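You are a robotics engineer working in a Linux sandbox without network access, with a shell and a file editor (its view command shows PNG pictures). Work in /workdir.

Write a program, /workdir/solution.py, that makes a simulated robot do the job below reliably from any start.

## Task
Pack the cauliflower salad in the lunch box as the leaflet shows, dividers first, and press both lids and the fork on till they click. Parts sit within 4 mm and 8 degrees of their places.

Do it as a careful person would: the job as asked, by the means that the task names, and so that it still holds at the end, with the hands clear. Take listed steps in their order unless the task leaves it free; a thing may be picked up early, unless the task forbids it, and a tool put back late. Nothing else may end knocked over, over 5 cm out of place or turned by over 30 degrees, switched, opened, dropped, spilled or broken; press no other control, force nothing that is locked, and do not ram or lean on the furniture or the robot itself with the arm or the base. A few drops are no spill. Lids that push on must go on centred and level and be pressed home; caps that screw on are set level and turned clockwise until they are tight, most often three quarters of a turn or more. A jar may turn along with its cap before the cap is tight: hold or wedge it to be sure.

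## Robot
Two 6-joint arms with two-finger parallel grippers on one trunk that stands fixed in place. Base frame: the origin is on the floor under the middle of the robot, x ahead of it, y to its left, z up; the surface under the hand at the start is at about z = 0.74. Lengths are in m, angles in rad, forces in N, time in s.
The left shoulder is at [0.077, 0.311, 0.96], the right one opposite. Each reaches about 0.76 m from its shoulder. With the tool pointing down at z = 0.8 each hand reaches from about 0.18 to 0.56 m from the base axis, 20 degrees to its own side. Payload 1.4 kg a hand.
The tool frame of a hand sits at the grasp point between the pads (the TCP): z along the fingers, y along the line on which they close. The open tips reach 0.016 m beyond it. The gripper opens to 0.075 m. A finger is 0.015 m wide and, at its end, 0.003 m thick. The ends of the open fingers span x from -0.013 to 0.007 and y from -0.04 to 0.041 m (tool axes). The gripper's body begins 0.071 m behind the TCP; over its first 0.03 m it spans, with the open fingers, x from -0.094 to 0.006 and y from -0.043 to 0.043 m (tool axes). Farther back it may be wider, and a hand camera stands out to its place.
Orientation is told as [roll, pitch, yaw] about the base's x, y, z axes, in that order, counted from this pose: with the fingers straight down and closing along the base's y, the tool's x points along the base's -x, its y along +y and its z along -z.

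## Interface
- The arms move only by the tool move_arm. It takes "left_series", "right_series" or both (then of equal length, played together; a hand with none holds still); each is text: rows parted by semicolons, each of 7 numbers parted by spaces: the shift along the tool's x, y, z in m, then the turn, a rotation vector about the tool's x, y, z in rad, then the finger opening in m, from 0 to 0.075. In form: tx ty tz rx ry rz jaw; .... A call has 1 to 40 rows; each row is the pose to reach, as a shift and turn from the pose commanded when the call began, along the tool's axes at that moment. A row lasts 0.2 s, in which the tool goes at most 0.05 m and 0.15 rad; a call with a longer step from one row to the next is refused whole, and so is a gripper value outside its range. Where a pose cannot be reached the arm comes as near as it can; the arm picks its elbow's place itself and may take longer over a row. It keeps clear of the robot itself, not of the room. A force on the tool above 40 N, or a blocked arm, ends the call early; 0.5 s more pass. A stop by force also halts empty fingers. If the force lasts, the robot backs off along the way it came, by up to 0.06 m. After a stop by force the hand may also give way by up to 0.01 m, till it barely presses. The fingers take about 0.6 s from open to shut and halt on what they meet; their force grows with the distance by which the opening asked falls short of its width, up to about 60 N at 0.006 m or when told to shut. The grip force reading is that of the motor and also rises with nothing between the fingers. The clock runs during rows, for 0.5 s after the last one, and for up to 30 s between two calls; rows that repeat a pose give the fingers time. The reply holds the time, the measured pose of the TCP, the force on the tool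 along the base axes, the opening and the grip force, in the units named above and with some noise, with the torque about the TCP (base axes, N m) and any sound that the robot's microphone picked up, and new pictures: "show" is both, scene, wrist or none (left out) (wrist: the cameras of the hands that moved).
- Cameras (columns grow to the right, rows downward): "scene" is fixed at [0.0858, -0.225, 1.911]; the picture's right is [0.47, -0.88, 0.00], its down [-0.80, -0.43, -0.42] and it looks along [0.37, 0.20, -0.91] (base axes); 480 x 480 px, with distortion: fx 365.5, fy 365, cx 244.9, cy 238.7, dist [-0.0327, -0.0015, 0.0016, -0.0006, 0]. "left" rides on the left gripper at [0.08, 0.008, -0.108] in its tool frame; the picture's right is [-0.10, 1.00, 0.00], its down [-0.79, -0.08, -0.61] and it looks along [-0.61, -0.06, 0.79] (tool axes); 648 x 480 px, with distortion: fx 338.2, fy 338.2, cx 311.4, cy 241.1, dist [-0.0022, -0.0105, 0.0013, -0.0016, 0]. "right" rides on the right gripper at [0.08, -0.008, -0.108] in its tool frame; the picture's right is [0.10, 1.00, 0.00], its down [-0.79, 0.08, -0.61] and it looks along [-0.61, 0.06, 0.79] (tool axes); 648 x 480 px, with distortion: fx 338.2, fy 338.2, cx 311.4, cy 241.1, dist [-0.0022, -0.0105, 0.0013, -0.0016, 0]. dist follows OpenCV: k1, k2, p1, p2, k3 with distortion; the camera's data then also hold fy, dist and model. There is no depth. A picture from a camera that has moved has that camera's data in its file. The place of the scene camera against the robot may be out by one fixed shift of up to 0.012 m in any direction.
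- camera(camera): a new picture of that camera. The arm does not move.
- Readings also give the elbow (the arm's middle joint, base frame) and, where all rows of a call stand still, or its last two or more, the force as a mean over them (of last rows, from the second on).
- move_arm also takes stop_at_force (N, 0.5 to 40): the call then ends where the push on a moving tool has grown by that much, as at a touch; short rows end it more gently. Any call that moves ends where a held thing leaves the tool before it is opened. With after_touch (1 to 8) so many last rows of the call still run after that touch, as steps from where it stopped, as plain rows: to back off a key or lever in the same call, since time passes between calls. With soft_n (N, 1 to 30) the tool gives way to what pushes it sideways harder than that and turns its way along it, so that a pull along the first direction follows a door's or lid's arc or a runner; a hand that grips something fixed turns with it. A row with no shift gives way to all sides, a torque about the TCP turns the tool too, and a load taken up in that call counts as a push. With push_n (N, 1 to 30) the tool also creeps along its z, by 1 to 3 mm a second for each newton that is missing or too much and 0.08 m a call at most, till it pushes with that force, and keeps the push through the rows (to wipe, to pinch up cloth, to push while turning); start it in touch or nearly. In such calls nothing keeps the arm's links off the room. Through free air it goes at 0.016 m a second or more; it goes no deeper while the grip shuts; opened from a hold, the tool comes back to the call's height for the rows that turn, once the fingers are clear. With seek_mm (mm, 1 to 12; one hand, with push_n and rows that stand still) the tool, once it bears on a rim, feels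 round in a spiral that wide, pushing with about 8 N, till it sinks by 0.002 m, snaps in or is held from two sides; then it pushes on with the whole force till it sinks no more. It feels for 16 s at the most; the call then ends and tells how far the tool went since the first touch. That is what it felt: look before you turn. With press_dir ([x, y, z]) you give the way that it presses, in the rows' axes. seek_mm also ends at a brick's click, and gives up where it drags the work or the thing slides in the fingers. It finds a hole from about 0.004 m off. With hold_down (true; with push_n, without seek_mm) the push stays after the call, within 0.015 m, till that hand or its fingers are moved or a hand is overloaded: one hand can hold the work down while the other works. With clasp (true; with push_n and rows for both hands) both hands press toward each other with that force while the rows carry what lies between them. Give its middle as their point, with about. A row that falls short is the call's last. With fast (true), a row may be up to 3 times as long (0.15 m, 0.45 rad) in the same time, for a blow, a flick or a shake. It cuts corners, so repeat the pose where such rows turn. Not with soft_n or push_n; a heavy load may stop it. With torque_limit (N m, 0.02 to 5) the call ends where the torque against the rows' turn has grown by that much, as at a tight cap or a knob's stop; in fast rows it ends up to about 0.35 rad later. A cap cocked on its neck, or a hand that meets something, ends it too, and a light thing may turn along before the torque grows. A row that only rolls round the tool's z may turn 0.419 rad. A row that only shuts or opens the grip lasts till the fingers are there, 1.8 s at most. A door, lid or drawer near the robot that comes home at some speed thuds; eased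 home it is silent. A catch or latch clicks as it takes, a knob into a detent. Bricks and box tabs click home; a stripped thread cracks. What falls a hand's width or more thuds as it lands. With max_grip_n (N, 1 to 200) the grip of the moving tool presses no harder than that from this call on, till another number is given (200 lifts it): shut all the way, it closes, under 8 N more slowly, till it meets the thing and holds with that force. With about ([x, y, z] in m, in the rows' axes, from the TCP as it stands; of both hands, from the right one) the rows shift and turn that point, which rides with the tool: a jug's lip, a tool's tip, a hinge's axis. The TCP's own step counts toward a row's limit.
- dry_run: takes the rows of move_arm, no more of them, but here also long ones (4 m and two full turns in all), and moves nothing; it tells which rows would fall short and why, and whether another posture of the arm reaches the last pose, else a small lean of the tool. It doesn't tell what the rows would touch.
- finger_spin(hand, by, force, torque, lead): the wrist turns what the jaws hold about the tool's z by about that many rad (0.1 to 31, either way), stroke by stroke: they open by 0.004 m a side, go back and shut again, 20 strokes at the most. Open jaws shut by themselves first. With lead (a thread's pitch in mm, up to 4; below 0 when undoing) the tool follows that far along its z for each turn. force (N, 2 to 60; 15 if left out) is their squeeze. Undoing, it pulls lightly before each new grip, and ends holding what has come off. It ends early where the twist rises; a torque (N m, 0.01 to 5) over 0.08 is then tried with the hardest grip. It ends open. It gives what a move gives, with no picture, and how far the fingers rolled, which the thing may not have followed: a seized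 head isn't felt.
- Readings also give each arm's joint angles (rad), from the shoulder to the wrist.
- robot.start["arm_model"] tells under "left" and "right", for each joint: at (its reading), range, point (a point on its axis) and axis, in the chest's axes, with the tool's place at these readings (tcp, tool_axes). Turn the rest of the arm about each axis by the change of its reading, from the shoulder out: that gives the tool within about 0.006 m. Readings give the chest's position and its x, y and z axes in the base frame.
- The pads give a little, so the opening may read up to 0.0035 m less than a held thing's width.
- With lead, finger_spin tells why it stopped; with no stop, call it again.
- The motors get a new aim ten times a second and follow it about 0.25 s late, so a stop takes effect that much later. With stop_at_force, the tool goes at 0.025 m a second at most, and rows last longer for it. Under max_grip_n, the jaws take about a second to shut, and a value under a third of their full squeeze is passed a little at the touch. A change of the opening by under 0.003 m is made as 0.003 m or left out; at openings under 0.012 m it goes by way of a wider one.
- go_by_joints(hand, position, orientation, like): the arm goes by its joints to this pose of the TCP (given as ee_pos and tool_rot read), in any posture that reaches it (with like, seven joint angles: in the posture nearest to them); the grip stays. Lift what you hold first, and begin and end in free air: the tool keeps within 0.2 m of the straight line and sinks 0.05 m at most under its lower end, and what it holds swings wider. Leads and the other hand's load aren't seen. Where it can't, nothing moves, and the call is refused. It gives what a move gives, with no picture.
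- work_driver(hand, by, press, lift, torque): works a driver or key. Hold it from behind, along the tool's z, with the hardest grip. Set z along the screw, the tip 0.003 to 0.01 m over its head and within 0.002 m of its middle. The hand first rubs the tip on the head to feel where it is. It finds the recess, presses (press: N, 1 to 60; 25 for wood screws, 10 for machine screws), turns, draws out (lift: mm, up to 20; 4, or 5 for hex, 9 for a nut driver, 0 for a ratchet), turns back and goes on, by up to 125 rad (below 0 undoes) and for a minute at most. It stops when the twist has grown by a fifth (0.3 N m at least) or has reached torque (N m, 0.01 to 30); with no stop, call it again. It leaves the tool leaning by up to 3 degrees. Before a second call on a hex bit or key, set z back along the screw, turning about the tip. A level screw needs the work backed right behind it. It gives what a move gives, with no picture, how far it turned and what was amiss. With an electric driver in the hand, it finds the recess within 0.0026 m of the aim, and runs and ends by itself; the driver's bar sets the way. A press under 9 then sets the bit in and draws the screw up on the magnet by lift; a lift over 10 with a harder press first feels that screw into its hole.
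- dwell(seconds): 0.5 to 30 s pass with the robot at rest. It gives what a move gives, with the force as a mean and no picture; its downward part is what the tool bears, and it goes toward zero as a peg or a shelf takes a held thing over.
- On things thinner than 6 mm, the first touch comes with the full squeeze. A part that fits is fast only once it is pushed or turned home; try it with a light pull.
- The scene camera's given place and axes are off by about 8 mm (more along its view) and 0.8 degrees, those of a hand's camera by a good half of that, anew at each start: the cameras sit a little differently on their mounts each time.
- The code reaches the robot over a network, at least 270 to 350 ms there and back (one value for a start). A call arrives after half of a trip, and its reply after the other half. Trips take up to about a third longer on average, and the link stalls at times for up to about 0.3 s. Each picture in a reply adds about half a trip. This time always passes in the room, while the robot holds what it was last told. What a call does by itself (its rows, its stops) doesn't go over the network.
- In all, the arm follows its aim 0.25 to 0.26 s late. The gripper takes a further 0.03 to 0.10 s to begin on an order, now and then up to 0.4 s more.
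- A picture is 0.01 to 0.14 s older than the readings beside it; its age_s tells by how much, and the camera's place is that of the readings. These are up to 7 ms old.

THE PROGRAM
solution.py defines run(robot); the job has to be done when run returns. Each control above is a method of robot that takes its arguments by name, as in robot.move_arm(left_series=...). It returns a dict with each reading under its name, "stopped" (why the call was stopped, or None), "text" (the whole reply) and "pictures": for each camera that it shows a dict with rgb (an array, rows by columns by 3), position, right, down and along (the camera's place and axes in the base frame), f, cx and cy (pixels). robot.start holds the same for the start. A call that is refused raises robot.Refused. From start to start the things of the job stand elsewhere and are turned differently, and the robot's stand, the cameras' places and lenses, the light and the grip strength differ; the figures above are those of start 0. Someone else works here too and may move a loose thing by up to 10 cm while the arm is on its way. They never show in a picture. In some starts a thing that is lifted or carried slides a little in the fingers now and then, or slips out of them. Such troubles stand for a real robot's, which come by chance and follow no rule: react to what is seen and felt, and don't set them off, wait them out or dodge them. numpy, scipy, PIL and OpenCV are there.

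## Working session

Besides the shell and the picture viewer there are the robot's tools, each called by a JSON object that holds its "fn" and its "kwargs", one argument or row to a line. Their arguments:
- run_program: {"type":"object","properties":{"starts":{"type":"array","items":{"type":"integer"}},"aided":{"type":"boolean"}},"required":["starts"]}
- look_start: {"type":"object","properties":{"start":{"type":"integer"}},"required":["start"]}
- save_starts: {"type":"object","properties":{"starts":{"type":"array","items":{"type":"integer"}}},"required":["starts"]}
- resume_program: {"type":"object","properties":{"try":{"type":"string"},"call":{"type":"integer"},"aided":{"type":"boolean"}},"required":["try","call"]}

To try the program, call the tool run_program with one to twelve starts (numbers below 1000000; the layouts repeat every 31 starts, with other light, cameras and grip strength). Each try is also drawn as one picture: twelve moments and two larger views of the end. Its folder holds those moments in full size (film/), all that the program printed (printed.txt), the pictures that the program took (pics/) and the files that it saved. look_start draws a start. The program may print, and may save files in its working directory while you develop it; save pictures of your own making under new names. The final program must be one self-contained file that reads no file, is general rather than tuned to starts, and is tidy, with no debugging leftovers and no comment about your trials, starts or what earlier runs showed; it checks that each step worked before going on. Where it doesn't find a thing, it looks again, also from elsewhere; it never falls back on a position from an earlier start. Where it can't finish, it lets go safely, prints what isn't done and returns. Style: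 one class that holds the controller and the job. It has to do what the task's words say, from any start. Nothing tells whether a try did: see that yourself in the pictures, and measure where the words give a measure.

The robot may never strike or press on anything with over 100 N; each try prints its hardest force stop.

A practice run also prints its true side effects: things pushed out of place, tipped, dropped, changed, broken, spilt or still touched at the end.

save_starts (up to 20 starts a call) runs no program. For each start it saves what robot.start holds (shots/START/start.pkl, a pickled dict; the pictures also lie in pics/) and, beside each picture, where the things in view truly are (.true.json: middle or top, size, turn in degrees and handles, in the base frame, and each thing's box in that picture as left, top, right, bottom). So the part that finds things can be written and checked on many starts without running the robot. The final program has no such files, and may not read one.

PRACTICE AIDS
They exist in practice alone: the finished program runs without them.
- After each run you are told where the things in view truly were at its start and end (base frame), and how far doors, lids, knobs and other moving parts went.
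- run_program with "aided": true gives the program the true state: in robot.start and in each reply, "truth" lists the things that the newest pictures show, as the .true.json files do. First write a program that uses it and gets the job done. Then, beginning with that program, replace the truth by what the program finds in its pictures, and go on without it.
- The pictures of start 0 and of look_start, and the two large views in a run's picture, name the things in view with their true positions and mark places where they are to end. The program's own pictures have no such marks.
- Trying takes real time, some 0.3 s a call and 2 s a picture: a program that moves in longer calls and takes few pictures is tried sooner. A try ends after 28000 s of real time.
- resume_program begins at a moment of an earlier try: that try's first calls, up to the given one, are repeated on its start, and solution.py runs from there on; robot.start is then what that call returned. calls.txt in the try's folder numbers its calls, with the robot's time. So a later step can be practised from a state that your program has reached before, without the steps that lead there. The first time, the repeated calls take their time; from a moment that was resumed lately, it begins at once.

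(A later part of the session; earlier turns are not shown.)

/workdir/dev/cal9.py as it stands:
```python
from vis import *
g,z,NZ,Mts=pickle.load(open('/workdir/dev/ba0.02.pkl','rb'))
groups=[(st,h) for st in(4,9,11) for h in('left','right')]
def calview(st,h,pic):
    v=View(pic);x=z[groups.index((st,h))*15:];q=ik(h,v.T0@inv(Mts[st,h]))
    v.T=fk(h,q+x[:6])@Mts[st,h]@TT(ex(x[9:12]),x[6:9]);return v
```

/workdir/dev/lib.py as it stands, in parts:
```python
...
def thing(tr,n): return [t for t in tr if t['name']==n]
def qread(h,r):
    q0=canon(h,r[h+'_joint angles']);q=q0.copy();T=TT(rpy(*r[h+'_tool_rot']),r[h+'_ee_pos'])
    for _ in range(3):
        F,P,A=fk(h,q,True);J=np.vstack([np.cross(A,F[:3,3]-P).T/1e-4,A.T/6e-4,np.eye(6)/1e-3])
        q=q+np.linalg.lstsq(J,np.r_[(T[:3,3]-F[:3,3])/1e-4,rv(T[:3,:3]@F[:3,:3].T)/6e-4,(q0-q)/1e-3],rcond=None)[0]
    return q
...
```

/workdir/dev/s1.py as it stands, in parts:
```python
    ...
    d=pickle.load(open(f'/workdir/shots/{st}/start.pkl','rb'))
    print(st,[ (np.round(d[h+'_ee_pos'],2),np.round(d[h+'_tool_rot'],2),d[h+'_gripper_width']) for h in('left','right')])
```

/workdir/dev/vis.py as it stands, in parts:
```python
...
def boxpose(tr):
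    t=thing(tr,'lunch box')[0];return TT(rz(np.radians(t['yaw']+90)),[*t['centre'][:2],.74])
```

```bash
cd /workdir; df -h . | tail -1; python - <<'E'
import pickle
L=pickle.load(open('runs/005_start9/log.pkl','rb'))
r=[l[3] for l in L if l[3].get('pictures')][0]
print(r['text']); print({k:(v if k!='rgb' else 0) for k,v in list(r['pictures'].values())[0].items()})
print([k for k in r])
E
mkdir -p dev/src; cat > dev/src/a_base.py <<'E'
"""Packs the cauliflower salad into the lunch box as the leaflet shows.

The arms are soft and their readings are off, so the program first calibrates each arm and hand
camera on the lunch box. It then finds every part in the hand cameras' pictures, plans grips that
are clear of the surroundings, and checks each step by picture, by feel or by its click.

Lengths are in m and angles in rad. A pose is a 4 x 4 matrix; the origin of a thing is the middle
of its underside. The box's x axis points to its far wall, its y axis away from the cup rings.
"""
from types import SimpleNamespace as Record

import cv2
import numpy as np
from scipy.optimize import least_squares
from scipy.spatial.transform import Rotation

TABLE = 0.74
UP = np.array([0.0, 0.0, 1.0])
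OPEN = 0.075


# ---------------------------------------------------------------------------------- geometry

def frame(rot=np.eye(3), pos=(0.0, 0.0, 0.0)):
    """Poses from rotations and positions, which may both be stacked."""
    shape = np.broadcast_shapes(np.shape(rot)[:-2], np.shape(pos)[:-1])
    pose = np.zeros(shape + (4, 4))
    pose[..., :3, :3], pose[..., :3, 3], pose[..., 3, 3] = rot, pos, 1.0
    return pose


def about(axis, angle):
    """Rotations about the x (0), y (1) or z (2) axis."""
    i, j = (axis + 1) % 3, (axis + 2) % 3
    rot = np.zeros(np.shape(angle) + (3, 3))
    rot[..., axis, axis] = 1.0
    rot[..., i, i] = rot[..., j, j] = np.cos(angle)
    rot[..., j, i], rot[..., i, j] = np.sin(angle), -np.sin(angle)
    return rot


def level(x, y, z, yaw=0.0):
    return frame(about(2, yaw), (x, y, z))


def shift(x=0.0, y=0.0, z=0.0):
    return frame(pos=(x, y, z))


def raised(pose, height):
    return shift(z=height) @ pose


def inverse(pose):
    return np.linalg.inv(pose)


def apply(pose, points):
    return points @ np.swapaxes(pose[..., :3, :3], -1, -2) + pose[..., None, :3, 3]


def moved(pose, step):
    """The pose shifted by step[:3] and turned about its own origin by the vector step[3:]."""
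    return frame(Rotation.from_rotvec(step[3:]).as_matrix() @ pose[:3, :3], pose[:3, 3] + step[:3])


def offset(pose, origin):
    """The step that takes origin to pose: the inverse of moved."""
    turn = Rotation.from_matrix(pose[..., :3, :3] @ np.swapaxes(origin[..., :3, :3], -1, -2))
    return np.concatenate([pose[..., :3, 3] - origin[..., :3, 3], turn.as_rotvec()], -1)


def length(vectors):
    return np.linalg.norm(vectors, axis=-1)


def unit(vectors):
    return vectors / (length(vectors)[..., None] + 1e-12)


def yaw_of(pose):
    return np.arctan2(pose[1, 0], pose[0, 0])


def tilt_of(pose):
    return np.arccos(np.clip(pose[2, 2], -1, 1))


def grid(*axes):
    """All combinations of the values, one to a row."""
    return np.stack(np.meshgrid(*axes, indexing="ij"), -1).reshape(-1, len(axes)).astype(float)


FINGERS_DOWN = np.diag([-1.0, 1.0, -1.0])


def attitude(heading, lean, roll=0.0):
    """Rotation of the tool; with a lean the fingers point forward along the heading."""
    return about(2, heading) @ about(1, -lean) @ about(0, roll) @ FINGERS_DOWN


def angles_of(tool):
    """Heading, lean and roll of a tool pose."""
    return Rotation.from_matrix(tool[:3, :3] @ FINGERS_DOWN).as_euler("ZYX") * (1, -1, 1)


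def line(start, end, step=0.02, turn=0.08):
    """Tool poses from start (left out) to end. A change of heading alone keeps a load level."""
    a, b = angles_of(start), angles_of(end)
    way = end[:3, 3] - start[:3, 3]
    count = int(max(length(way) / step, length(b - a) / turn)) + 1
    share = np.arange(1, count + 1)[:, None] / count
    return frame(attitude(*(a + share * (b - a)).T), start[:3, 3] + share * way)


def solid(pose, size, corner=0.0):
    """An obstacle: a block on this pose, with its upright edges rounded."""
    half = np.array(size) / 2
    return Record(pose=pose @ shift(z=half[2]), half=half, corner=corner)


def distance(points, block):
    """Signed distance of points from a solid."""
    gap = np.abs((points - block.pose[:3, 3]) @ block.pose[:3, :3]) - block.half
    x, y, z = gap[..., 0] + block.corner, gap[..., 1] + block.corner, gap[..., 2]
    side = np.hypot(np.maximum(x, 0), np.maximum(y, 0)) + np.minimum(np.maximum(x, y), 0) - block.corner
    return np.hypot(np.maximum(side, 0), np.maximum(z, 0)) + np.minimum(np.maximum(side, z), 0)


def blocked(eye, points, block):
    """Whether the solid lies on the line of sight to each point."""
    start = (eye - block.pose[:3, 3]) @ block.pose[:3, :3]
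    way = (points - eye) @ block.pose[:3, :3] + 1e-12
    half = block.half - np.array([0.15, 0.15, 0]) * block.corner
    a, b = (-half - start) / way, (half - start) / way
    enter, leave = np.minimum(a, b).max(-1), np.maximum(a, b).min(-1)
    return (enter < leave) & (enter > 0) & (enter < 0.99)


# ---------------------------------------------------------------------------------- the arm

SHOULDER = {"left": np.array([0.06, 0.3, 0.96]), "right": np.array([0.06, -0.3, 0.96])}
UPPER_ARM, FOREARM, WRIST = 0.264, np.array([0.245, 0.0, 0.06]), 0.074
TCP_IN_WRIST = np.array([0.1663, 0.0, -0.044])
TOOL_IN_WRIST = np.array([[0.0, 0.0, 1.0], [0.0, 1.0, 0.0], [-1.0, 0.0, 0.0]])
LINKS = ((2, (0, 0, 0)), (1, (0.02, 0, 0)), (1, (0, 0, UPPER_ARM)), (1, FOREARM), (2, (WRIST, 0, 0)), (0, (0, 0, 0)))
JOINT_LOW = np.array([-2.58, -1.535, -1.03, -1.535, -1.535, -2.059])
JOINT_HIGH = np.array([2.58, 2.059, 1.48, 1.535, 1.535, 2.059])
BACKLASH = np.radians([0.14, 0.07, 0.0, 0.08, 0.13, 0.08])
# How far a joint's command must lead it before it moves down (first row) or up.
FRICTION_LAG = np.array([[-7, -35, -20, -21, -17, -15], [7, 25, 14, 21, 17, 15]]) / 1000
JOINT_STIFFNESS = np.array([80.0, 80.0, 80.0, 10.0, 10.0, 10.0])


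def chain(side, q):
    """Tool pose, points on the joints' axes and those axes, for (stacked) joint angles."""
    rot, pos, points, axes = np.eye(3), SHOULDER[side] + 0 * q[..., :3], [], []
    for joint, (axis, link) in enumerate(LINKS):
        pos = pos + rot @ np.array(link)
        rot = rot @ about(axis, q[..., joint])
        points.append(pos)
        axes.append(rot[..., axis])
    return frame(rot @ TOOL_IN_WRIST, pos + rot @ TCP_IN_WRIST), np.stack(points, -2), np.stack(axes, -2)


def forward(side, q):
    return chain(side, q)[0]


def jacobian(side, q, point=None):
    """Motion of a point that rides with the tool (the TCP if none is given) per joint."""
    tool, points, axes = chain(side, q)
    return np.vstack([np.cross(axes, (tool[:3, 3] if point is None else point) - points).T, axes.T])


def backward(side, tool):
    """Joint angles for (stacked) tool poses; NaN where the arm is too short."""
    rot = tool[..., :3, :3] @ TOOL_IN_WRIST.T
    wrist = tool[..., :3, 3] - rot @ TCP_IN_WRIST - SHOULDER[side]
    swing = np.arctan2(wrist[..., 1], wrist[..., 0])
    rot = about(2, -swing) @ rot
    pitch = np.arctan2(-rot[..., 2, 0], rot[..., 0, 0])
    x = length(wrist[..., :2]) - 0.02 - WRIST * np.cos(pitch)
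    z = wrist[..., 2] + WRIST * np.sin(pitch)
    fore = length(FOREARM)
    cosine = (x * x + z * z - UPPER_ARM ** 2 - fore ** 2) / (2 * UPPER_ARM * fore)
    bend = np.arccos(np.where(np.abs(cosine) < 1, cosine, np.nan))
    lift = np.arctan2(x, z) - np.arctan2(fore * np.sin(bend), UPPER_ARM + fore * np.cos(bend))
    elbow = bend - np.arctan2(FOREARM[0], FOREARM[2])
    return np.stack([swing, lift, elbow, pitch - lift - elbow, np.arcsin(np.clip(rot[..., 1, 0], -1, 1)),
                     np.arctan2(-rot[..., 1, 2], rot[..., 1, 1])], -1)


def read_joints(side, reply):
    """Joint angles from a reply, sharpened by the more finely told pose of the tool."""
    a, sign = reply[side + "_joint angles"], 1 if side == "right" else -1
    q = np.array([sign * a[0], a[1], a[3] - np.pi / 2, a[4], sign * (np.pi / 2 - a[5]), sign * a[6]])
    roll, pitch, yaw = reply[side + "_tool_rot"]
    told = frame(attitude(yaw, -pitch, roll), reply[side + "_ee_pos"])
    weight = np.repeat([10.0, 1.7], 3)
    rows = np.vstack([jacobian(side, q) * weight[:, None], np.eye(6)])
    return q + np.linalg.lstsq(rows, np.r_[offset(told, forward(side, q)) * weight, np.zeros(6)], rcond=None)[0]


def joint_errors(errors, q):
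    """True less read joint angles: zero offsets, and sag under the weight of the links."""
    fore = np.cos(q[..., 1] + q[..., 2] - 0.24)
    hand = np.cos(q[..., 1] + q[..., 2] + q[..., 3])
    load = np.zeros(np.shape(q))
    load[..., 3] = 1.35 * hand
    load[..., 2] = load[..., 3] + 5.1 * fore
    load[..., 1] = load[..., 2] + 8.2 * np.sin(q[..., 1])
    return errors[:6] + np.r_[0, errors[17:20], 0, 0] * load


def stand_error(side, errors):
    """The shift and tilt of the arm's foot."""
    foot = shift(*SHOULDER[side])
    return moved(foot, np.r_[errors[6:11], 0]) @ inverse(foot)


def true_tool(side, errors, q):
    return stand_error(side, errors) @ forward(side, q + joint_errors(errors, q))


def true_mount(mount, errors):
    return moved(mount, errors[11:17])


# Errors of an arm: 6 joint zeros, shift (3) and tilt (2) of its foot, camera mount (6), sag (3).
USUAL_ERRORS = np.r_[np.zeros(19), 0.011]
ERROR_SPREAD = np.r_[[0.05] * 6, [0.003] * 3, [0.005] * 2, [0.006] * 3, [0.008] * 3, 0.001, 0.001, 0.004]
FINGERTIP = np.array([0.0065, 0.0015, 0.015])       # the corner that the camera sees, from the pad


def hand_points(jaw):
    """Points on the edges of the fingers, and on the gripper, wrist and camera, in the tool frame."""
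    z = np.r_[np.arange(16, -50, -3.5), -56]
    back = np.interp(-z, [-16, 7, 27, 37, 49], [-5, -26, -43, -58, -90])
    thick = np.interp(-z, [-16, 10, 19, 31, 50], [3, 7.5, 11, 16, 25])
    half = 500 * jaw
    finger = np.vstack([np.c_[x, half + y, z] for x in (0 * z + 7, back) for y in (0 * z, thick)])
    around = np.linspace(0, 2 * np.pi, 10, endpoint=False)
    rest = [grid([-94, 6], np.linspace(-1, 1, 9) * max(43, half + 15), [-56, -86]),
            grid(np.linspace(-80, -8, 6), [-43, 43], [-56, -86]),
            grid([72, 89, 106], [-24, 0, 24], [-102, -138])]
    rest += [np.c_[-44 + r * np.cos(around), r * np.sin(around), 0 * around + h]
             for r, h in ((30, -125), (42, -170), (48, -240))]
    return np.vstack([finger, finger * (1, -1, 1)] + rest) / 1000

E
cat > dev/src/b_pics.py <<'E'

# ---------------------------------------------------------------------------------- pictures

def lens(view, points):
    """Pixels of points that are given in the camera's own frame."""
    x, y = np.moveaxis(points[..., :2] / np.maximum(points[..., 2:], 1e-3), -1, 0)
    k1, k2, p1, p2, k3 = view.dist
    r = np.minimum(x * x + y * y, 2.5)
    gain = 1 + r * (k1 + r * (k2 + r * k3))
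    bent = np.stack([x * gain + 2 * p1 * x * y + p2 * (r + 2 * x * x),
                     y * gain + 2 * p2 * x * y + p1 * (r + 2 * y * y)], -1)
    return bent * view.focal + view.centre


def project(view, points):
    return lens(view, (points - view.pose[:3, 3]) @ view.pose[:3, :3])


def rays(view, pixels):
    matrix = np.array([[view.focal[0], 0, view.centre[0]], [0, view.focal[1], view.centre[1]], [0, 0, 1]])
    flat = cv2.undistortPoints(np.array(pixels, float).reshape(-1, 1, 2), matrix, view.dist).reshape(-1, 2)
    return np.c_[flat, np.ones(len(flat))] @ view.pose[:3, :3].T


def on_height(view, pixels, z):
    """Where the pixels' lines of sight meet a level plane."""
    way = rays(view, pixels)
    return view.pose[:3, 3] + way * ((z - view.pose[2, 3]) / np.minimum(way[:, 2], -0.05))[:, None]


def sample(image, pixels, outside=None):
    pixels = np.clip(pixels, -1e4, 1e4).astype(np.float32).reshape((len(pixels), -1, 2))
    border = dict(borderMode=cv2.BORDER_REPLICATE) if outside is None else dict(borderValue=outside)
    return cv2.remap(image, pixels[..., 0], pixels[..., 1], cv2.INTER_LINEAR, **border)


def ramp(values, low, high):
    return np.clip((values - low) / (high - low), 0, 1).astype(np.float32)


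def disc(radius):
    return cv2.getStructuringElement(cv2.MORPH_ELLIPSE, (2 * radius + 1, 2 * radius + 1))


def blobs(mask, least):
    """The pixels (column, row) of each connected patch of at least that area, the largest first."""
    count, labels, stats, _ = cv2.connectedComponentsWithStats(mask.astype(np.uint8))
    order = sorted(range(1, count), key=lambda i: -stats[i, cv2.CC_STAT_AREA])
    return [np.argwhere(labels == i)[:, ::-1] for i in order if stats[i, cv2.CC_STAT_AREA] >= least]


def colour(view, name):
    """How well each pixel matches a named colour, from 0 to 1."""
    if name not in view.colours:
        r, g, b = np.moveaxis(cv2.GaussianBlur(view.image, (0, 0), 0.7), -1, 0)
        view.colours[name] = COLOURS[name](r, g, b)
    return view.colours[name]


COLOURS = {
    "teal": lambda r, g, b: ramp((np.minimum(g, 1.1 * b) - r) / (g + 12), 0.10, 0.26),
    "not teal": lambda r, g, b: 1 - COLOURS["teal"](r, g, b),
}


def gripper_mask(image):
    """The dark grey gripper, which enters the picture from below."""
    soft = cv2.GaussianBlur(image, (0, 0), 1.2)
    dark = ((soft.max(2) < 95) & (np.ptp(soft, axis=2) < 14)).astype(np.uint8)
    labels = cv2.connectedComponents(cv2.morphologyEx(dark, cv2.MORPH_OPEN, disc(1)))[1]
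    lowest = np.unique(labels[-5:, 200:450])
    return cv2.dilate(np.isin(labels, lowest[lowest > 0]).astype(np.uint8), disc(2)).astype(np.float32)


def fingertip_pixels(views):
    """The two fingertips: what stays dark while the background changes from picture to picture."""
    light = np.percentile([view.image.max(2) for view in views], 80, axis=0).astype(np.float32)
    soft = cv2.GaussianBlur(light, (0, 0), 1)
    dark = soft < (np.median(soft[440:, 250:400]) * 0.6 + np.median(soft[100:170, 200:450]) * 0.4)
    pixels = blobs(cv2.morphologyEx(dark.astype(np.uint8), cv2.MORPH_OPEN, disc(2)), 1)[0]
    tips = []
    for half in (pixels[pixels[:, 0] < 310], pixels[pixels[:, 0] >= 310]):
        u, v = np.rint(half[half[:, 1] <= half[:, 1].min() + 1].mean(0)).astype(int)
        patch = cv2.resize(light[v - 9:v + 12, u - 12:u + 13], None, fx=8, fy=8, interpolation=cv2.INTER_CUBIC)
        rows, columns = np.nonzero(patch < (np.median(patch[:32]) + patch[120:].min()) / 2)
        top = np.sort(rows)[20]
        tips.append((np.array([columns[rows < top + 16].mean(), top]) + 0.5) / 8 - 0.5 + (u - 12, v - 9))
    return np.array(tips)


def find_edges(view, name, pixels, normals, width):
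    """Along each outward normal: how far off the colour ends, whether it does, and whether the place is in view."""
    steps = np.arange(-width - 4, width + 4.01, 0.5)
    strip = pixels[:, None] + steps[:, None] * normals[:, None]
    hidden = cv2.dilate(sample(view.gripper, strip, outside=1.0), np.ones((1, 11), np.uint8)) > 0
    kernel = np.float32([[1, 1, 1, 1, 0, -1, -1, -1, -1]]) / 4
    fall = cv2.filter2D(sample(colour(view, name), strip), -1, kernel, borderType=cv2.BORDER_REPLICATE)
    fall[hidden] = fall[:, :8] = fall[:, -8:] = 0
    merit = np.minimum(fall, 0.8) * (1 - 0.3 * np.abs(steps) / steps[-1]) + 0.05 * fall
    best, each = np.clip(merit.argmax(1), 8, len(steps) - 9), np.arange(len(pixels))
    across = sample(view.image, strip)[each[:, None], best[:, None] + np.arange(-5, 6)]
    outer = across[:, -2:].mean(1, keepdims=True)
    contrast = across[:, :2].mean(1, keepdims=True) - outer
    cover = np.clip(((across - outer) * contrast).sum(-1) / ((contrast ** 2).sum(-1) + 1e-6), 0, 1)
    return steps[best] + (cover.sum(1) - 5.5) / 2, fall[each, best] > 0.45, ~hidden[:, len(steps) // 2]


def outline(view, corners, spacing):
    """Evenly spaced points on the outline of a convex body, with the outward normals in the picture."""
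    eye = view.pose[:3, 3]
    shadow = (corners[:, :2] - eye[:2]) / np.maximum(eye[2] - corners[:, 2:], 0.005)
    hull = corners[cv2.convexHull(np.float32(shadow), returnPoints=False).ravel()]
    sides = np.roll(hull, -1, 0) - hull
    run = np.r_[0, np.cumsum(length(sides))]
    along = np.arange(spacing / 2, run[-1], spacing)
    index = np.searchsorted(run, along) - 1
    points = hull[index] + unit(sides[index]) * (along - run[index])[:, None]
    tangent = unit(project(view, points + 1e-4 * unit(sides[index])) - project(view, points))
    return points, np.c_[-tangent[:, 1], tangent[:, 0]]


def part(corners, name, spacing=0.002, above=-1.0, weight=1.0):
    """A convex piece of a thing and its colour; its outline counts from a height on."""
    return Record(corners=corners, colour=name, spacing=spacing, above=above, weight=weight)


def fit(views, guess, parts, spread, widths, screens=()):
    """Moves a pose till the outlines of its parts lie on the edges in the pictures.

    spread is the uncertainty of the guess, widths are the search widths in pixels, and screens are
    solids that may hide the thing. Also tells the share of the visible outline that was matched.
    """
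    pose, prior = guess, np.diag(1 / np.array(spread) ** 2)
    found = Record(pose=guess, information=prior, share=0.0, seen=0.0)
    for width in widths:
        marks, visible, total = [], 0, 0
        for view in views:
            for piece in parts:
                points, normals = outline(view, apply(pose, piece.corners), piece.spacing)
                own, pixels = apply(inverse(pose), points), project(view, points)
                gaps, good, shown = find_edges(view, piece.colour, pixels, normals, width)
                wanted = own[:, 2] > piece.above
                free = wanted & ((points - view.pose[:3, 3]) @ view.pose[:3, 2] > 0.03)
                for block in screens:
                    free &= ~blocked(view.pose[:3, 3], points, block)
                good &= free
                visible, total = visible + (free & (shown | good)).sum(), total + wanted.sum()
                marks.append((view, own[good], normals[good], (pixels + gaps[:, None] * normals)[good], piece.weight))
        if sum(len(mark[1]) for mark in marks) < 6:
            return Record(pose=guess, information=prior, share=0.0, seen=visible / max(total, 1))
        scale = max(width / 6, 0.5)
        for _ in range(4):
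            misses, rows, weights = [], [], []
            for view, own, normals, edges, weight in marks:
                points = apply(pose, own)
                pixels = project(view, points)
                slope = np.stack([((project(view, points + e) - pixels) * normals).sum(1) for e in np.eye(3) * 1e-5], 1) / 1e-5
                misses.append(((pixels - edges) * normals).sum(1))
                rows.append(np.c_[slope, np.cross(points - pose[:3, 3], slope)])
                weights.append(np.full(len(own), weight))
            misses, rows = np.concatenate(misses), np.vstack(rows)
            weights = np.concatenate(weights) ** 2 / (scale ** 2 + misses ** 2)
            firm = prior * (10 if width > 10 else 1)
            information = rows.T @ (rows * weights[:, None]) + firm
            pose = moved(pose, -np.linalg.solve(information, rows.T @ (weights * misses) + firm @ offset(pose, guess)))
        matched = (np.abs(misses) < 2.5 * scale).sum()
        found = Record(pose=pose, information=information, share=matched / max(visible, 1), seen=visible / total)
    return found


# ---------------------------------------------------------------------------------- the things

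def ring(radius, z, x=0.0, y=0.0):
    around = np.linspace(0, 2 * np.pi, 40, endpoint=False)
    return np.c_[x + radius * np.cos(around), y + radius * np.sin(around), z + 0 * around]


def rounded(size, corner, heights):
    """Corners of an upright block with rounded edges."""
    arcs = ring(corner, 0)
    arcs[:, :2] += np.sign(arcs[:, :2] + 1e-9) * (np.array(size[:2]) / 2 - corner)
    return np.vstack([arcs + z * UP for z in heights])


BOX_SIZE = (0.162, 0.236, 0.05)
BOX_WALL = 0.003
BOX_FLOOR = 0.004
BOX_SHELL = part(rounded(BOX_SIZE, 0.007, (0, BOX_SIZE[2])), "teal", 0.005, above=0.006)
BOX_RINGS = [part(np.vstack([ring(0.0246, z, x, -0.0812) for z in (BOX_FLOOR, 0.012)]), "not teal", 0.005, above=0.011)
             for x in (0.039, -0.039)]


def box_walls(pose):
    x, y, z = BOX_SIZE
    return [solid(pose @ shift(x=s * (x - BOX_WALL) / 2), (BOX_WALL, y, z)) for s in (1, -1)] + \
           [solid(pose @ shift(y=s * (y - BOX_WALL) / 2), (x, BOX_WALL, z)) for s in (1, -1)]

E
cat > dev/mk.sh <<'E'
#!/bin/bash
cd /workdir/dev; cat src/*.py > job.py
E
chmod +x dev/mk.sh; dev/mk.sh; cat > dev/s4.py <<'E'
import pickle,time,sys
from job import *
import cal9,vis
np.set_printoptions(precision=3,suppress=True,linewidth=170)
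def mkview(pic,pose):
    im=pic['rgb'].astype(np.float32)
    return Record(image=im,pose=pose,focal=np.array([pic['f'],pic['fy']]),centre=np.array([pic['cx'],pic['cy']]),dist=np.array(pic['dist']),colours={},gripper=gripper_mask(im))
ims=[]
for st in(4,9,11):
  L=[l for l in pickle.load(open(f'/workdir/runs/004_start{st}/log.pkl','rb')) if l[0]=='box']
  B=vis.boxpose([t for l in L for t in l[3].get('truth',[])])
  for h in('left','right'):
    V=[];E=[]
    for l in L:
        if l[1]!=h: continue
        c=cal9.calview(st,h,l[3]['pictures'][h]);v=mkview(l[3]['pictures'][h],c.T);V.append(v)
        t=time.time()
        f=fit([v],B,[BOX_SHELL],[.015]*3+[.07]*3,(25,12,6))
        f=fit([v],f.pose,[BOX_SHELL]+BOX_RINGS,[.015]*3+[.07]*3,(5,3,3),box_walls(f.pose)[1:2] if 0 else ())
        E.append(np.r_[offset(f.pose,B)*np.r_[[1000]*3,[57.3]*3],f.share,f.seen,time.time()-t])
    E=np.array(E);print(st,h,E.mean(0),E.std(0)[:6],E[:,6].min())
    print(fingertip_pixels(V[:10]).ravel(),fingertip_pixels(V[12:24]).ravel())
E
cd dev; OMP_NUM_THREADS=1 python s4.py
```

```text
/dev/vda        252G  1.7G   80G   3% /
time: 188.3
left_ee_pos: [0.4502, 0.3562, 1.1435]
left_tool_rot: [0.032, -1.166, -0.008]
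left_ft_force: [3.2, 1.8, 3.3]
left_mean force: [3.49, 1.99, 3.28]
left_wrist_torque: [0.06, 0.16, 0.08]
left_gripper_width: 0.075
left_grip_force: 0.2
left_joint angles: [-0.202, -0.276, 0.0, 1.826, 0.431, 1.408, -0.084]
left_elbow: [0.0092, 0.29, 1.2138]
right_ee_pos: [0.2879, -0.4258, 0.9967]
right_tool_rot: [-0.021, -0.211, -0.307]
right_ft_force: [4.1, -1.6, 2.2]
right_mean force: [4.49, -1.33, 2.22]
right_wrist_torque: [-0.09, -0.06, -0.11]
right_gripper_width: 0.075
right_grip_force: 0.0
right_joint angles: [-0.485, -0.073, 0.0, 1.815, 1.189, 1.553, -0.175]
right_elbow: [0.061, -0.3002, 1.223]
left joints allow a turn about the tool's z of: [1.92, -2.094]
chest position: [0.0, 0.0001, 0.96]
chest axes: [[1.0, 0.0, 0.0], [0.0, 1.0, 0.0], [0.0, 0.0, 1.0]]
{'position': array([0.3191, 0.3621, 1.1128]), 'right': array([0.0192, 0.9947, 0.1007]), 'down': array([-0.2501, -0.0928,  0.9638]), 'along': array([ 0.9681, -0.0437,  0.247 ]), 'f': 338.2, 'cx': 311.4, 'cy': 241.1, 'fy': 338.2, 'dist': array([-0.0022, -0.0105,  0.0013, -0.0016,  0.    ]), 'model': 'radial', 'age_s': 0.033, 'rgb': 0}
['stopped', 'text', 'time', 'left_ee_pos', 'left_tool_rot', 'left_ft_force', 'left_mean force', 'left_wrist_torque', 'left_gripper_width', 'left_grip_force', 'left_joint angles', 'left_elbow', 'right_ee_pos', 'right_tool_rot', 'right_ft_force', 'right_mean force', 'right_wrist_torque', 'right_gripper_width', 'right_grip_force', 'right_joint angles', 'right_elbow', "left joints allow a turn about the tool's z of", 'chest position', 'chest axes', 'pictures']
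4 left [ 1.414 -1.463  0.531  0.668  0.668 -1.453  0.966  0.762  0.025] [1.028 1.695 1.152 0.251 0.549 0.277] 0.856
[198.474 207.062 401.271 189.312] [198.337 206.812 401.215 189.438]
4 right [-3.412 -2.254 -0.006  0.651  0.627 -0.375  0.964  0.788  0.021] [1.55  0.989 0.865 0.158 0.327 0.231] 0.8785714285714286
[223.858 192.062 405.162 206.688] [224.035 191.562 405.176 206.688]
9 left [-3.02   2.866  0.724  0.697  0.433  0.213  0.956  0.683  0.021] [1.573 2.395 1.882 0.56  0.337 0.301] 0.8782608695652174
[215.086 200.312 409.135 185.562] [215.034 200.188 409.128 185.312]
9 right [ 1.619  1.237 -0.244  0.575  0.748 -0.103  0.956  0.671  0.021] [0.894 0.949 1.9   0.204 0.361 0.194] 0.8650793650793651
[233.687 182.812 414.691 198.062] [233.96  182.688 414.539 198.188]
11 left [-1.399  0.598  0.081  0.5    0.599  0.227  0.932  0.707  0.021] [1.274 1.682 1.232 0.868 0.51  0.438] 0.7952755905511811
[204.667 211.438 381.863 196.938] [204.756 211.688 382.018 197.062]
11 right [-4.511 -3.856  0.317  0.725  0.599 -1.086  0.966  0.726  0.022] [1.43  2.041 1.467 0.256 0.348 0.175] 0.8671875
[220.532 188.812 405.135 205.188] [220.505 188.812 405.175 205.188]
```

```bash
cd /workdir; python - <<'E'
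import re
s=open('dev/src/a_base.py').read()
s=s.replace('''    count = int(max(length(way) / step, length(b - a) / turn)) + 1
    share = np.arange(1, count + 1)[:, None] / count
''','''    count = int(1.25 * max(length(way) / step, length(b - a) / turn)) + 1
    time = np.arange(1, count + 1)[:, None] / count
    share = time - 0.25 * np.sin(2 * np.pi * time) / (2 * np.pi) * (1 - np.cos(2 * np.pi * time) * -1.5 + 0.5)
''')
s=s.replace('''    time = np.arange(1, count + 1)[:, None] / count
    share = time - 0.25 * np.sin(2 * np.pi * time) / (2 * np.pi) * (1 - np.cos(2 * np.pi * time) * -1.5 + 0.5)
''','''    speed = np.minimum(np.minimum(np.arange(count), np.arange(count)[::-1]) + 0.7, 1 + count / 6)
    share = np.cumsum(speed)[:, None] / speed.sum()
''')
s=s.replace("FRICTION_LAG = np.array([[-7, -35, -20, -21, -17, -15], [7, 25, 14, 21, 17, 15]]) / 1000","FRICTION_LAG = np.array([[-9, -35, -19, -21, -18, -15], [9, 25, 13, 21, 18, 15]]) / 1000")
s=s.replace("[0.003] * 3, [0.005] * 2,","[0.003] * 3, [0.01] * 2,")
open('dev/src/a_base.py','w').write(s)
E
cat > dev/src/d_ctrl.py <<'E'

class Packer:
    """Drives the two arms and does the job."""

    def __init__(self, robot):
        self.robot = robot
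        self.arms = [self.new_arm(side, robot.start) for side in ("left", "right")]
        self.left, self.right = self.arms
        self.box = None
        self.room = []
        self.things = []
        self.sightings = []
        self.heard = ""

    # ------------------------------------------------------------------------------ moving

    @staticmethod
    def new_arm(side, reply):
        q, picture = read_joints(side, reply), reply["pictures"][side]
        axes = Rotation.from_matrix(np.c_[picture["right"], picture["down"], picture["along"]]).as_matrix()
        return Record(side=side, q=q, aim=q.copy(), lag=FRICTION_LAG.copy(), jaw=OPEN, width=OPEN, force=np.zeros(3),
                      mount=inverse(forward(side, q)) @ frame(axes, picture["position"]),
                      errors=USUAL_ERRORS.copy(), tips=None, gain=np.ones(3), held=None, grip=None)

    @staticmethod
    def tool(arm):
        return true_tool(arm.side, arm.errors, arm.q)

    @staticmethod
    def joints(arm, tools):
        """The joint readings at which the tool truly has these poses."""
        q = backward(arm.side, inverse(stand_error(arm.side, arm.errors)) @ tools)
        return q - joint_errors(arm.errors, q - arm.errors[:6])

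    def reach(self, arm, tools):
        """How far each pose keeps the joints from their limits; negative where it is out of reach."""
        q = self.joints(arm, tools)
        room = np.minimum(q + FRICTION_LAG[0] - JOINT_LOW, JOINT_HIGH - q - FRICTION_LAG[1])
        return np.nan_to_num(room.min(-1), nan=-1.0) - 0.02

    def play(self, arm, aims, jaws, **options):
        """Sends commanded joint angles as rows and takes in the reply. Tells why it stopped, if it did."""
        rows, last = [], arm.aim
        for aim, jaw in zip(aims, np.broadcast_to(jaws, len(aims))):
            step = offset(forward(arm.side, aim), forward(arm.side, last))
            count = int(max(length(step[:3]) / 0.045, length(step[3:]) / 0.135)) + 1
            rows += [(last + (aim - last) * k / count, jaw) for k in range(1, count + 1)]
            last = aim
        for first in range(0, len(rows), 40):
            batch = rows[first:first + 40]
            steps = inverse(forward(arm.side, arm.aim)) @ forward(arm.side, np.array([aim for aim, _ in batch]))
            numbers = np.c_[offset(steps, np.eye(4)), [jaw for _, jaw in batch]]
            series = "; ".join(" ".join(f"{n:.6f}" for n in row) for row in numbers)
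            reply = self.robot.move_arm(**{arm.side + "_series": series}, **options)
            arm.aim, arm.jaw = batch[-1]
            self.take_in(arm, reply)
            if reply["stopped"]:
                return reply["stopped"]
        return None

    def take_in(self, arm, reply):
        arm.motor = read_joints(arm.side, reply)
        arm.q = np.clip(arm.q, arm.motor - BACKLASH, arm.motor + BACKLASH)
        arm.width = reply[arm.side + "_gripper_width"]
        arm.force = np.array(reply.get(arm.side + "_mean force", reply[arm.side + "_ft_force"]))
        self.heard += reply["text"]

    def drive(self, arm, path, free=True, **options):
        """Follows tool poses, leading each joint by its friction lag, which moves in free air teach."""
        aims, lead, anchor = [], arm.aim - arm.q, arm.q
        way, run = np.zeros(6), np.zeros(6)
        for goal in self.joints(arm, path):
            step = np.where(np.abs(goal - anchor) > 0.0006, goal - anchor, 0)
            run = np.where(step * way < 0, 0, run) + step
            way = np.where(step == 0, way, np.sign(step))
            wanted = np.where(way == 0, lead, np.where(way > 0, arm.lag[1], arm.lag[0]))
            if not aims and np.abs(wanted - lead).max() > 0.01:
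                aims.append(anchor + 0.15 * lead + 0.85 * wanted)
            lead, anchor = wanted, anchor + step
            aims.append(anchor + lead)
        start = arm.q
        stopped = self.play(arm, aims + aims[-1:] * 2, arm.jaw, **options)
        if not stopped:
            arm.q = np.where(np.abs(run) > 0.012, arm.motor - way * BACKLASH, arm.q)
            for joint in np.nonzero(way * free)[0]:
                stuck = abs(arm.q[joint] - start[joint]) < 0.0004 and abs(run[joint]) < 0.012
                lag = arm.aim[joint] - arm.q[joint] + stuck * way[joint] * 0.001
                usual = FRICTION_LAG[int(way[joint] > 0), joint]
                arm.lag[int(way[joint] > 0), joint] = np.clip(lag, usual - 0.02, usual + 0.02)
        return stopped

    def miss(self, arm, goal):
        error = offset(self.tool(arm), goal)
        return max(length(error[:3]), 0.12 * length(error[3:]))

    def settle(self, arm, goal, within=0.0007):
        for _ in range(5):
            if self.miss(arm, goal) < within or self.drive(arm, goal[None]):
                break

    def set_jaw(self, arm, jaw, **options):
        self.play(arm, [arm.aim] * 3, np.clip(jaw, 0, OPEN), **options)

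    # ------------------------------------------------------------------------------ keeping clear

    def obstacles(self, skip=()):
        blocks = self.room + (box_walls(self.box) if self.box is not None else [])
        return blocks + [block for thing in self.things if not any(thing is other for other in skip)
                         for block in solids_of(thing)]

    def clearance(self, tools, points, blocks, most=0.05):
        """For each tool pose the least distance of these points of the hand from the table and the solids."""
        world = apply(tools, points)
        doubt = 0.004 * ramp(-points[:, 2], 0.03, 0.06)
        least = np.minimum(world[..., 2] - TABLE, most + doubt)
        for block in blocks:
            extent = np.abs(block.pose[:3, :3]) @ block.half + most
            near = (np.abs(world - block.pose[:3, 3]) < extent).all(-1)
            least[near] = np.minimum(least[near], distance(world[near], block))
        return (least - doubt).min(-1)

    def route(self, arm, goal, margin):
        """Tool poses to the goal that keep the hand and its load clear, by way of two corners if need be."""
        start = self.tool(arm)
        points = hand_points(max(arm.width, 0.02))
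        if arm.held:
            points = np.vstack([points, apply(inverse(arm.grip), arm.held.kind.edges)])
        blocks = self.obstacles([arm.held])
        margin = min(margin, *(0.8 * self.clearance(np.array([start, goal]), points, blocks)))
        step, turn = (0.02, 0.07) if arm.held else (0.03, 0.09)
        detours = [[]]
        for back, rise in sorted(grid([0, 0.04, 0.08, 0.13, 0.2], [0, 0.03, 0.07]), key=length)[1:]:
            top, front = max(start[2, 3], goal[2, 3]) + rise, max(start[0, 3], goal[0, 3]) - back
            corners = [frame(end[:3, :3], (min(end[0, 3], front), end[1, 3], top)) for end in (start, goal)]
            detours += [[line(*corners, 1, 9)[0] @ np.eye(4)][:0] + corners, corners[:1], corners[1:]]
        best, best_room = None, -np.inf
        for corners in detours:
            stops = [start] + corners + [goal]
            path = np.vstack([line(a, b, step, turn) for a, b in zip(stops, stops[1:])])
            if self.reach(arm, path).min() < -0.015 or np.abs(np.diff(self.joints(arm, path), axis=0)).max(initial=0) > 0.35:
                continue
            room = self.clearance(path, points, blocks).min()
            if room >= margin:
                return path
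            if room > best_room:
                best, best_room = path, room
        return best if best_room > margin / 2 else None

    def travel(self, arm, goal, margin=0.015):
        """Goes to a pose through free air. Tells whether it got there."""
        path = self.route(arm, goal, margin)
        return path is not None and not self.drive(arm, path)

    def park(self, arm):
        sign = 1 if arm.side == "left" else -1
        self.travel(arm, frame(attitude(sign * 0.6, 0.25), (0.25, sign * 0.45, 0.97)))

    # ------------------------------------------------------------------------------ looking

    def look(self, arm):
        """A picture from the arm's camera."""
        picture = self.robot.camera(camera=arm.side)["pictures"][arm.side]
        image = picture["rgb"].astype(np.float32) * arm.gain.astype(np.float32)
        view = Record(arm=arm, q=arm.q, image=image, colours={}, gripper=gripper_mask(image),
                      focal=np.array([picture["f"], picture.get("fy", picture["f"])]),
                      centre=np.array([picture["cx"], picture["cy"]]), dist=np.array(picture.get("dist", np.zeros(5))))
        view.pose = self.camera_pose(arm, arm.errors, arm.q)
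        return view

    @staticmethod
    def camera_pose(arm, errors, q):
        return true_tool(arm.side, errors, q) @ true_mount(arm.mount, errors)

    def viewpoints(self, arm, target, ranges, margin, rolls=(0.0,), depression=0.33):
        """Free tool poses from which the target shows in the part of the picture that the gripper leaves free."""
        bearing = np.arctan2(*(target - SHOULDER[arm.side])[1::-1])
        heading, lean, roll, far = grid(bearing + np.arange(-1.2, 1.21, 0.2), np.arange(-0.15, 0.8, 0.15), rolls, ranges).T
        mount = true_mount(arm.mount, arm.errors)
        aim = mount[:3, 3] + far[:, None] * (mount[:3, :3] @ unit(np.array([0, -depression, 1])))
        rot = attitude(heading, lean, roll)
        tools = frame(rot, target - np.einsum("nij,nj->ni", rot, aim))
        tools = tools[self.reach(arm, tools) > 0.03]
        return tools[self.clearance(tools, hand_points(OPEN), self.obstacles(), margin + 0.01) > margin]

    def look_at(self, arm, target, far, lean=0.1, heading=None, margin=0.02):
        """Takes a picture of a place, from about that far and with about that attitude."""
        tools = self.viewpoints(arm, target, far * np.array([1, 1.15, 1.35]), margin)
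        if heading is None:
            heading = np.arctan2(*(target - SHOULDER[arm.side])[1::-1]) / 2
        cost = [length((angles_of(tool)[:2] - (heading, lean)) * (0.5, 1))
                + 4 * abs(length((tool @ arm.mount)[:3, 3] - target) - far) for tool in tools]
        for index in np.argsort(cost)[:6]:
            if self.travel(arm, tools[index], margin):
                return self.look(arm)
        return None

    # ------------------------------------------------------------------------------ calibration

    def find_box(self, view):
        """The box's pose by this view alone, from the largest filled patch of its colour."""
        filled = cv2.morphologyEx((colour(view, "teal") > 0.5).astype(np.uint8), cv2.MORPH_CLOSE, disc(3))
        best = None
        for pixels in blobs(cv2.morphologyEx(filled, cv2.MORPH_OPEN, disc(4)), 3000)[:2]:
            points = on_height(view, pixels[::7], TABLE + 0.03)[:, :2]
            middle, _, degrees = cv2.minAreaRect(np.float32(points))
            yaw = (np.radians(degrees) + np.pi / 4) % (np.pi / 2) - np.pi / 4
            for turn in (0, np.pi):
                found = self.fit_box(view, level(*middle, TABLE, yaw + turn))
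                if best is None or found.share * found.seen > best.share * best.seen:
                    best = found
        return best if best and best.share > 0.7 and best.seen > 0.4 else None

    @staticmethod
    def fit_box(view, guess):
        spread = [0.02] * 3 + [0.07] * 3
        rough = fit([view], guess, [BOX_SHELL], spread, (60, 40, 25, 12, 6))
        return fit([view], rough.pose, [BOX_SHELL] + BOX_RINGS, spread, (5, 3, 3))

    def add_sighting(self, view, found):
        """Keeps where a camera saw the box, weighted by the fit and by the play of the joints."""
        play = jacobian(view.arm.side, view.q, found.pose[:3, 3]) * 0.0014
        weight = np.linalg.cholesky(np.linalg.inv(2 * np.linalg.inv(found.information) + play @ play.T)).T
        stay = self.sightings[-1].stay if self.sightings else 0
        sighting = Record(view=view, box=inverse(view.pose) @ found.pose, weight=weight, stay=stay, guess=found.pose)
        self.sightings.append(sighting)
        before = [arm.errors for arm in self.arms]
        if self.solve_errors() > 8:
            sighting.stay += 1
            self.left.errors, self.right.errors = before
            self.solve_errors()

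    def solve_errors(self):
        """Finds the arms' errors that agree with all sightings of the box, which may have been moved
        between stays, and with the fingertips' places in the pictures. Tells the worst misfit."""
        size = len(USUAL_ERRORS)
        firsts = {sighting.stay: sighting.guess for sighting in self.sightings}

        def misfits(x):
            out, stays = [], x[2 * size:].reshape(-1, 3)
            boxes = frame(about(2, stays[:, 2]), np.c_[stays[:, :2], np.full(len(stays), TABLE)])
            for arm, errors in zip(self.arms, x[:2 * size].reshape(2, -1)):
                own = [s for s in self.sightings if s.view.arm is arm]
                out.append((errors - USUAL_ERRORS) / ERROR_SPREAD)
                if own:
                    seen = self.camera_pose(arm, errors, np.array([s.view.q for s in own])) @ np.array([s.box for s in own])
                    gaps = offset(seen, boxes[[s.stay for s in own]])
                    out.append(np.einsum("nij,nj->ni", np.array([s.weight for s in own]), gaps).ravel())
                if arm.tips is not None:
                    tips = (FINGERTIP + (0, OPEN / 2, 0)) * np.array([[1, -1, 1], [1, 1, 1]])
                    pixels = lens(own[0].view, apply(inverse(true_mount(arm.mount, errors)), tips))
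                    out.append((pixels - arm.tips).ravel() / 0.4)
            return np.concatenate(out)

        start = np.r_[self.left.errors, self.right.errors, np.ravel([(*p[:2, 3], yaw_of(p)) for p in firsts.values()])]
        result = least_squares(misfits, start, loss="soft_l1", f_scale=3, x_scale=0.01, max_nfev=25)
        self.left.errors, self.right.errors = result.x[:2 * size].reshape(2, -1)
        self.box = level(*result.x[-3:-1], TABLE, result.x[-1])
        for sighting in self.sightings:
            sighting.view.pose = self.camera_pose(sighting.view.arm, sighting.view.arm.errors, sighting.view.q)
        self.misfit = result.fun
        return np.abs(result.fun).max()

    def calibrate(self, arm, count=12):
        """Looks at the box from postures that differ as much as they can."""
        visited, views = [], []
        for _ in range(count + 6):
            margin = 0.06 if len(views) < 2 else 0.035
            tools = self.viewpoints(arm, self.box[:3, 3] + 0.025 * UP, (0.22, 0.26, 0.32), margin, (-0.45, -0.2, 0, 0.2, 0.45))
            q = self.joints(arm, tools)
            spread = length(q[:, None] - np.array(visited)).min(1) if views else -length(q - np.median(q, 0))
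            if visited and not views:
                spread[length(q[:, None] - np.array(visited)).min(1) < 0.3] = -np.inf
            visited.append(q[spread.argmax()])
            if not self.travel(arm, tools[spread.argmax()], margin):
                continue
            view = self.look(arm)
            found = self.fit_box(view, self.box)
            if found.share < 0.75 or found.seen < 0.4:
                found = self.find_box(view)
            if found:
                views.append(view)
                self.add_sighting(view, found)
            if len(views) == count:
                break
        arm.tips = fingertip_pixels(views)
        self.solve_errors()

    def locate_box(self):
        """First sight of the box, and a cautious guess at the leaflet behind it."""
        for y in (-0.08, -0.2, 0.03):
            self.travel(self.right, frame(attitude(0.3, 0.5), (0.3, y, 1.0)))
            found = self.find_box(self.look(self.right))
            if found:
                x, y = found.pose[:2, 3]
                self.box = level(x, y, TABLE, yaw_of(found.pose))
                self.room = [solid(frame(about(1, 0.15), (x + 0.15, y, TABLE)), (0.1, 2.0, 0.6))]
                return True
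        return False
E
sed -i 's/detours += \[\[line(\*corners, 1, 9)\[0\] @ np.eye(4)\]\[:0\] + corners,/detours += [corners,/' dev/src/d_ctrl.py
cat > dev/harness.py <<'E'
"""Development only: records every call, and keeps checkpoints for resume_program."""
import pickle,sys,os,time,traceback,cv2,numpy as np
np.set_printoptions(precision=4,suppress=True,linewidth=170)
class Rec:
    def __init__(s,robot):
        s.r=robot;s.Refused=robot.Refused;s.start=robot.start;s.n=0;s.f=open('log.pkl','wb');s.truth=robot.start.get('truth');s.put('start',{},robot.start);s.last=robot.start
    def put(s,name,kw,r):
        r=dict(r);r['pictures']={k:{**p,'rgb':cv2.imencode('.png',p['rgb'],[cv2.IMWRITE_PNG_COMPRESSION,1])[1]} for k,p in (r.get('pictures') or {}).items()}
        pickle.dump((name,kw,r),s.f);s.f.flush()
    def __getattr__(s,name):
        def call(**kw):
            r=getattr(s.r,name)(**kw);s.n+=1;s.put(name,kw,r);s.last=r
            if r.get('truth'): s.truth=r['truth']
            if r.get('stopped') or 'reach' in r['text']: print('   !',s.n,name,r.get('stopped'),[l for l in r['text'].split('\n') if not l.startswith(('left_','right_','chest','time'))])
            return r
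        return call
def load(path):
    out=[]
    with open(path+'/log.pkl','rb') as f:
        while True:
            try: out.append(pickle.load(f))
            except EOFError: return out
def decode(r):
    r=dict(r);r['pictures']={k:{**p,'rgb':cv2.imdecode(p['rgb'],1)} for k,p in r['pictures'].items()};return r
class Replay:
    def __init__(s,path,at=0): s.L=load(path);s.start=decode(s.L[0][2]);s.n=at;s.Refused=KeyError;s.truth=None
    def __getattr__(s,name):
        def call(**kw):
            s.n+=1;assert s.L[s.n][0]==name,(s.n,name,s.L[s.n][0]);r=decode(s.L[s.n][2]);s.truth=r.get('truth') or s.truth;s.last=r;return r
        return call
def sheet(ims,cols,path='/workdir/dev/a.png',flip=True):
    ims=[np.clip(i[::-1,::-1] if flip else i,0,255).astype(np.uint8) for i in ims];ims+=[ims[0]*0]*(-len(ims)%cols)
    cv2.imwrite(path,np.vstack([np.hstack(ims[r:r+cols]) for r in range(0,len(ims),cols)])[...,::-1])
E
dev/mk.sh; cat > solution.py <<'E'
import sys; sys.path.insert(0,'/workdir/dev')
from job import *
from harness import *
class Dev(Packer):
    def drive(self,arm,path,**k):
        r=super().drive(arm,path,**k)
        self.moves.append((self.robot.n,arm.side,len(path),self.joints(arm,path[-1]),arm.q.copy(),arm.aim.copy(),arm.lag.copy(),offset(self.tool(arm),path[-1])))
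        return r
    def look(self,arm):
        v=super().look(arm);self.shots.append((self.robot.n,self.tag,arm.side,arm.q.copy(),arm.motor.copy()));return v
def run(robot):
    p=Dev(Rec(robot));p.moves=[];p.shots=[];p.tag='first';t=time.time()
    try:
        p.park(p.left)
        print('box',p.locate_box(),p.box[:3,3],yaw_of(p.box))
        p.tag='cal'
        p.calibrate(p.right,16);p.park(p.right)
        p.calibrate(p.left,16)
        print('misfit',p.misfit.std(),np.abs(p.misfit).max(),'stays',p.sightings[-1].stay,len(p.sightings),'box',p.box[:3,3],np.degrees(yaw_of(p.box)),time.time()-t)
        for a in p.arms: print(a.side,np.degrees(a.errors[:6]).round(2),(a.errors[6:9]*1e3).round(1),np.degrees(a.errors[9:11]).round(2),(a.errors[11:14]*1e3).round(1),np.degrees(a.errors[14:]).round(2))
        p.tag='survey';bx,by=p.box[:2,3]
        for dx,dy in((-.12,.1),(.1,.22),(.1,.42),(.1,.6),(-.1,.6),(-.1,.42),(-.1,.25)):
            if p.look_at(p.left,np.array([bx+dx,by+dy,TABLE]),.28,.2) is None: print('no view',dx,dy)
        p.tag='leaf'
        for dy in(.25,.1):
            p.travel(p.left,frame(attitude(-.2,1.0),(bx-.08,by+dy,.98)));p.look(p.left)
        p.park(p.left)
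        for dy in(-.1,-.25):
            p.travel(p.right,frame(attitude(.2,1.0),(bx-.08,by+dy,.98)));p.look(p.right)
        p.tag='survey'
        for dx,dy in((.08,-.33),(-.1,-.27),(-.13,-.05)):
            if p.look_at(p.right,np.array([bx+dx,by+dy,TABLE]),.28,.2) is None: print('no view',dx,dy)
        p.tag='settle'
        for k in range(3):
            g=frame(attitude(.2*k,.3),(bx-.1,by-.1-.03*k,.9));p.travel(p.right,g);n=p.robot.n;m=p.miss(p.right,g);p.settle(p.right,g);print('settle',m,p.robot.n-n,p.miss(p.right,g))
        p.park(p.right)
    finally:
        pickle.dump(dict(moves=p.moves,shots=p.shots,arms=p.arms,box=p.box),open('state.pkl','wb'))
E
```

```text
(no output)
```

{"fn": "run_program", "kwargs": {
  "starts": [1],
  "aided": true
}}

```text
start 1: the program ran to its end; ended at 351 s after 123 calls; force stops 0; side effects: none; picture: runs/009_start1/film.png
truly, at the start (base frame, m): lunch box middle [0.491, 0.037, 0.765], turned -94.0 degrees; divider middle [0.343, -0.198, 0.767], turned -93.0 degrees; divider middle [0.387, -0.2, 0.767], turned -93.0 degrees; raw floret middle [0.518, 0.527, 0.757], turned 27.0 degrees; raw floret middle [0.518, 0.353, 0.765], turned 53.0 degrees; raw floret middle [0.624, 0.433, 0.765], turned 4.0 degrees; raw floret middle [0.36, 0.514, 0.757], turned -110.0 degrees; raw floret middle [0.635, 0.512, 0.757], turned -32.0 degrees; raw floret middle [0.655, 0.352, 0.765], turned 83.0 degrees; cucumber chunk middle [0.442, 0.527, 0.752], turned -43.0 degrees; cucumber chunk middle [0.452, 0.258, 0.76], turned 40.0 degrees; cucumber chunk middle [0.54, 0.277, 0.76], turned -6.0 degrees; sweet corn cup middle [0.332, 0.196, 0.759], turned -136.0 degrees; dressing pot middle [0.344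, 0.301, 0.758], turned -79.0 degrees; dressing pot lid middle [0.358, 0.426, 0.746], turned -38.0 degrees; lunch box lid middle [0.552, -0.372, 0.754], turned -89.0 degrees
truly, at the end (base frame, m): lunch box middle [0.491, 0.037, 0.765], turned -94.0 degrees; divider middle [0.343, -0.198, 0.767], turned -93.0 degrees; divider middle [0.387, -0.2, 0.767], turned -93.0 degrees; raw floret middle [0.518, 0.527, 0.757], turned 27.0 degrees; raw floret middle [0.518, 0.353, 0.765], turned 53.0 degrees; raw floret middle [0.624, 0.433, 0.765], turned 4.0 degrees; raw floret middle [0.635, 0.512, 0.757], turned -32.0 degrees; raw floret middle [0.655, 0.352, 0.765], turned 83.0 degrees; cucumber chunk middle [0.442, 0.527, 0.752], turned -43.0 degrees; cucumber chunk middle [0.452, 0.258, 0.76], turned 40.0 degrees; cucumber chunk middle [0.54, 0.277, 0.76], turned -6.0 degrees; sweet corn cup middle [0.332, 0.196, 0.759], turned -136.0 degrees; dressing pot middle [0.344, 0.301, 0.758], turned -79.0 degrees; dressing pot lid middle [0.358, 0.426, 0.746], turned -38.0 degrees; lunch box lid middle [0.552, -0.372, 0.754], turned -89.0 degrees; picnic fork middle [0.333, 0.021, 0.746], turned -90.0 degrees
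box True [0.4985 0.0489 0.74  ] -0.029557737396693703
misfit 1.0302215061519 5.16922744869976 stays 2 32 box [0.4835 0.0411 0.74  ] -3.662132770999483 140.83322143554688
left [-0.08 -0.43  0.05  2.12  0.84  1.19] [-0.1  1.3 -0.4] [ 0.28 -0.22] [5.6 0.2 0.3] [-0.36 -0.07 -0.12  0.05 -0.01  0.55]
right [ 0.23 -0.67  0.04  1.41  0.77  2.43] [ 0.1 -1.3 -0.4] [-0.39 -0.31] [ 5.3 -1.2 -1.1] [ 0.06 -0.18  0.31  0.06  0.01  0.54]
settle 0.0020309877392302115 2 0.0005467174462512264
settle 0.0014744016644111504 5 0.0018157564639765674
settle 0.0026560453265168636 5 0.0012546544515150292
```

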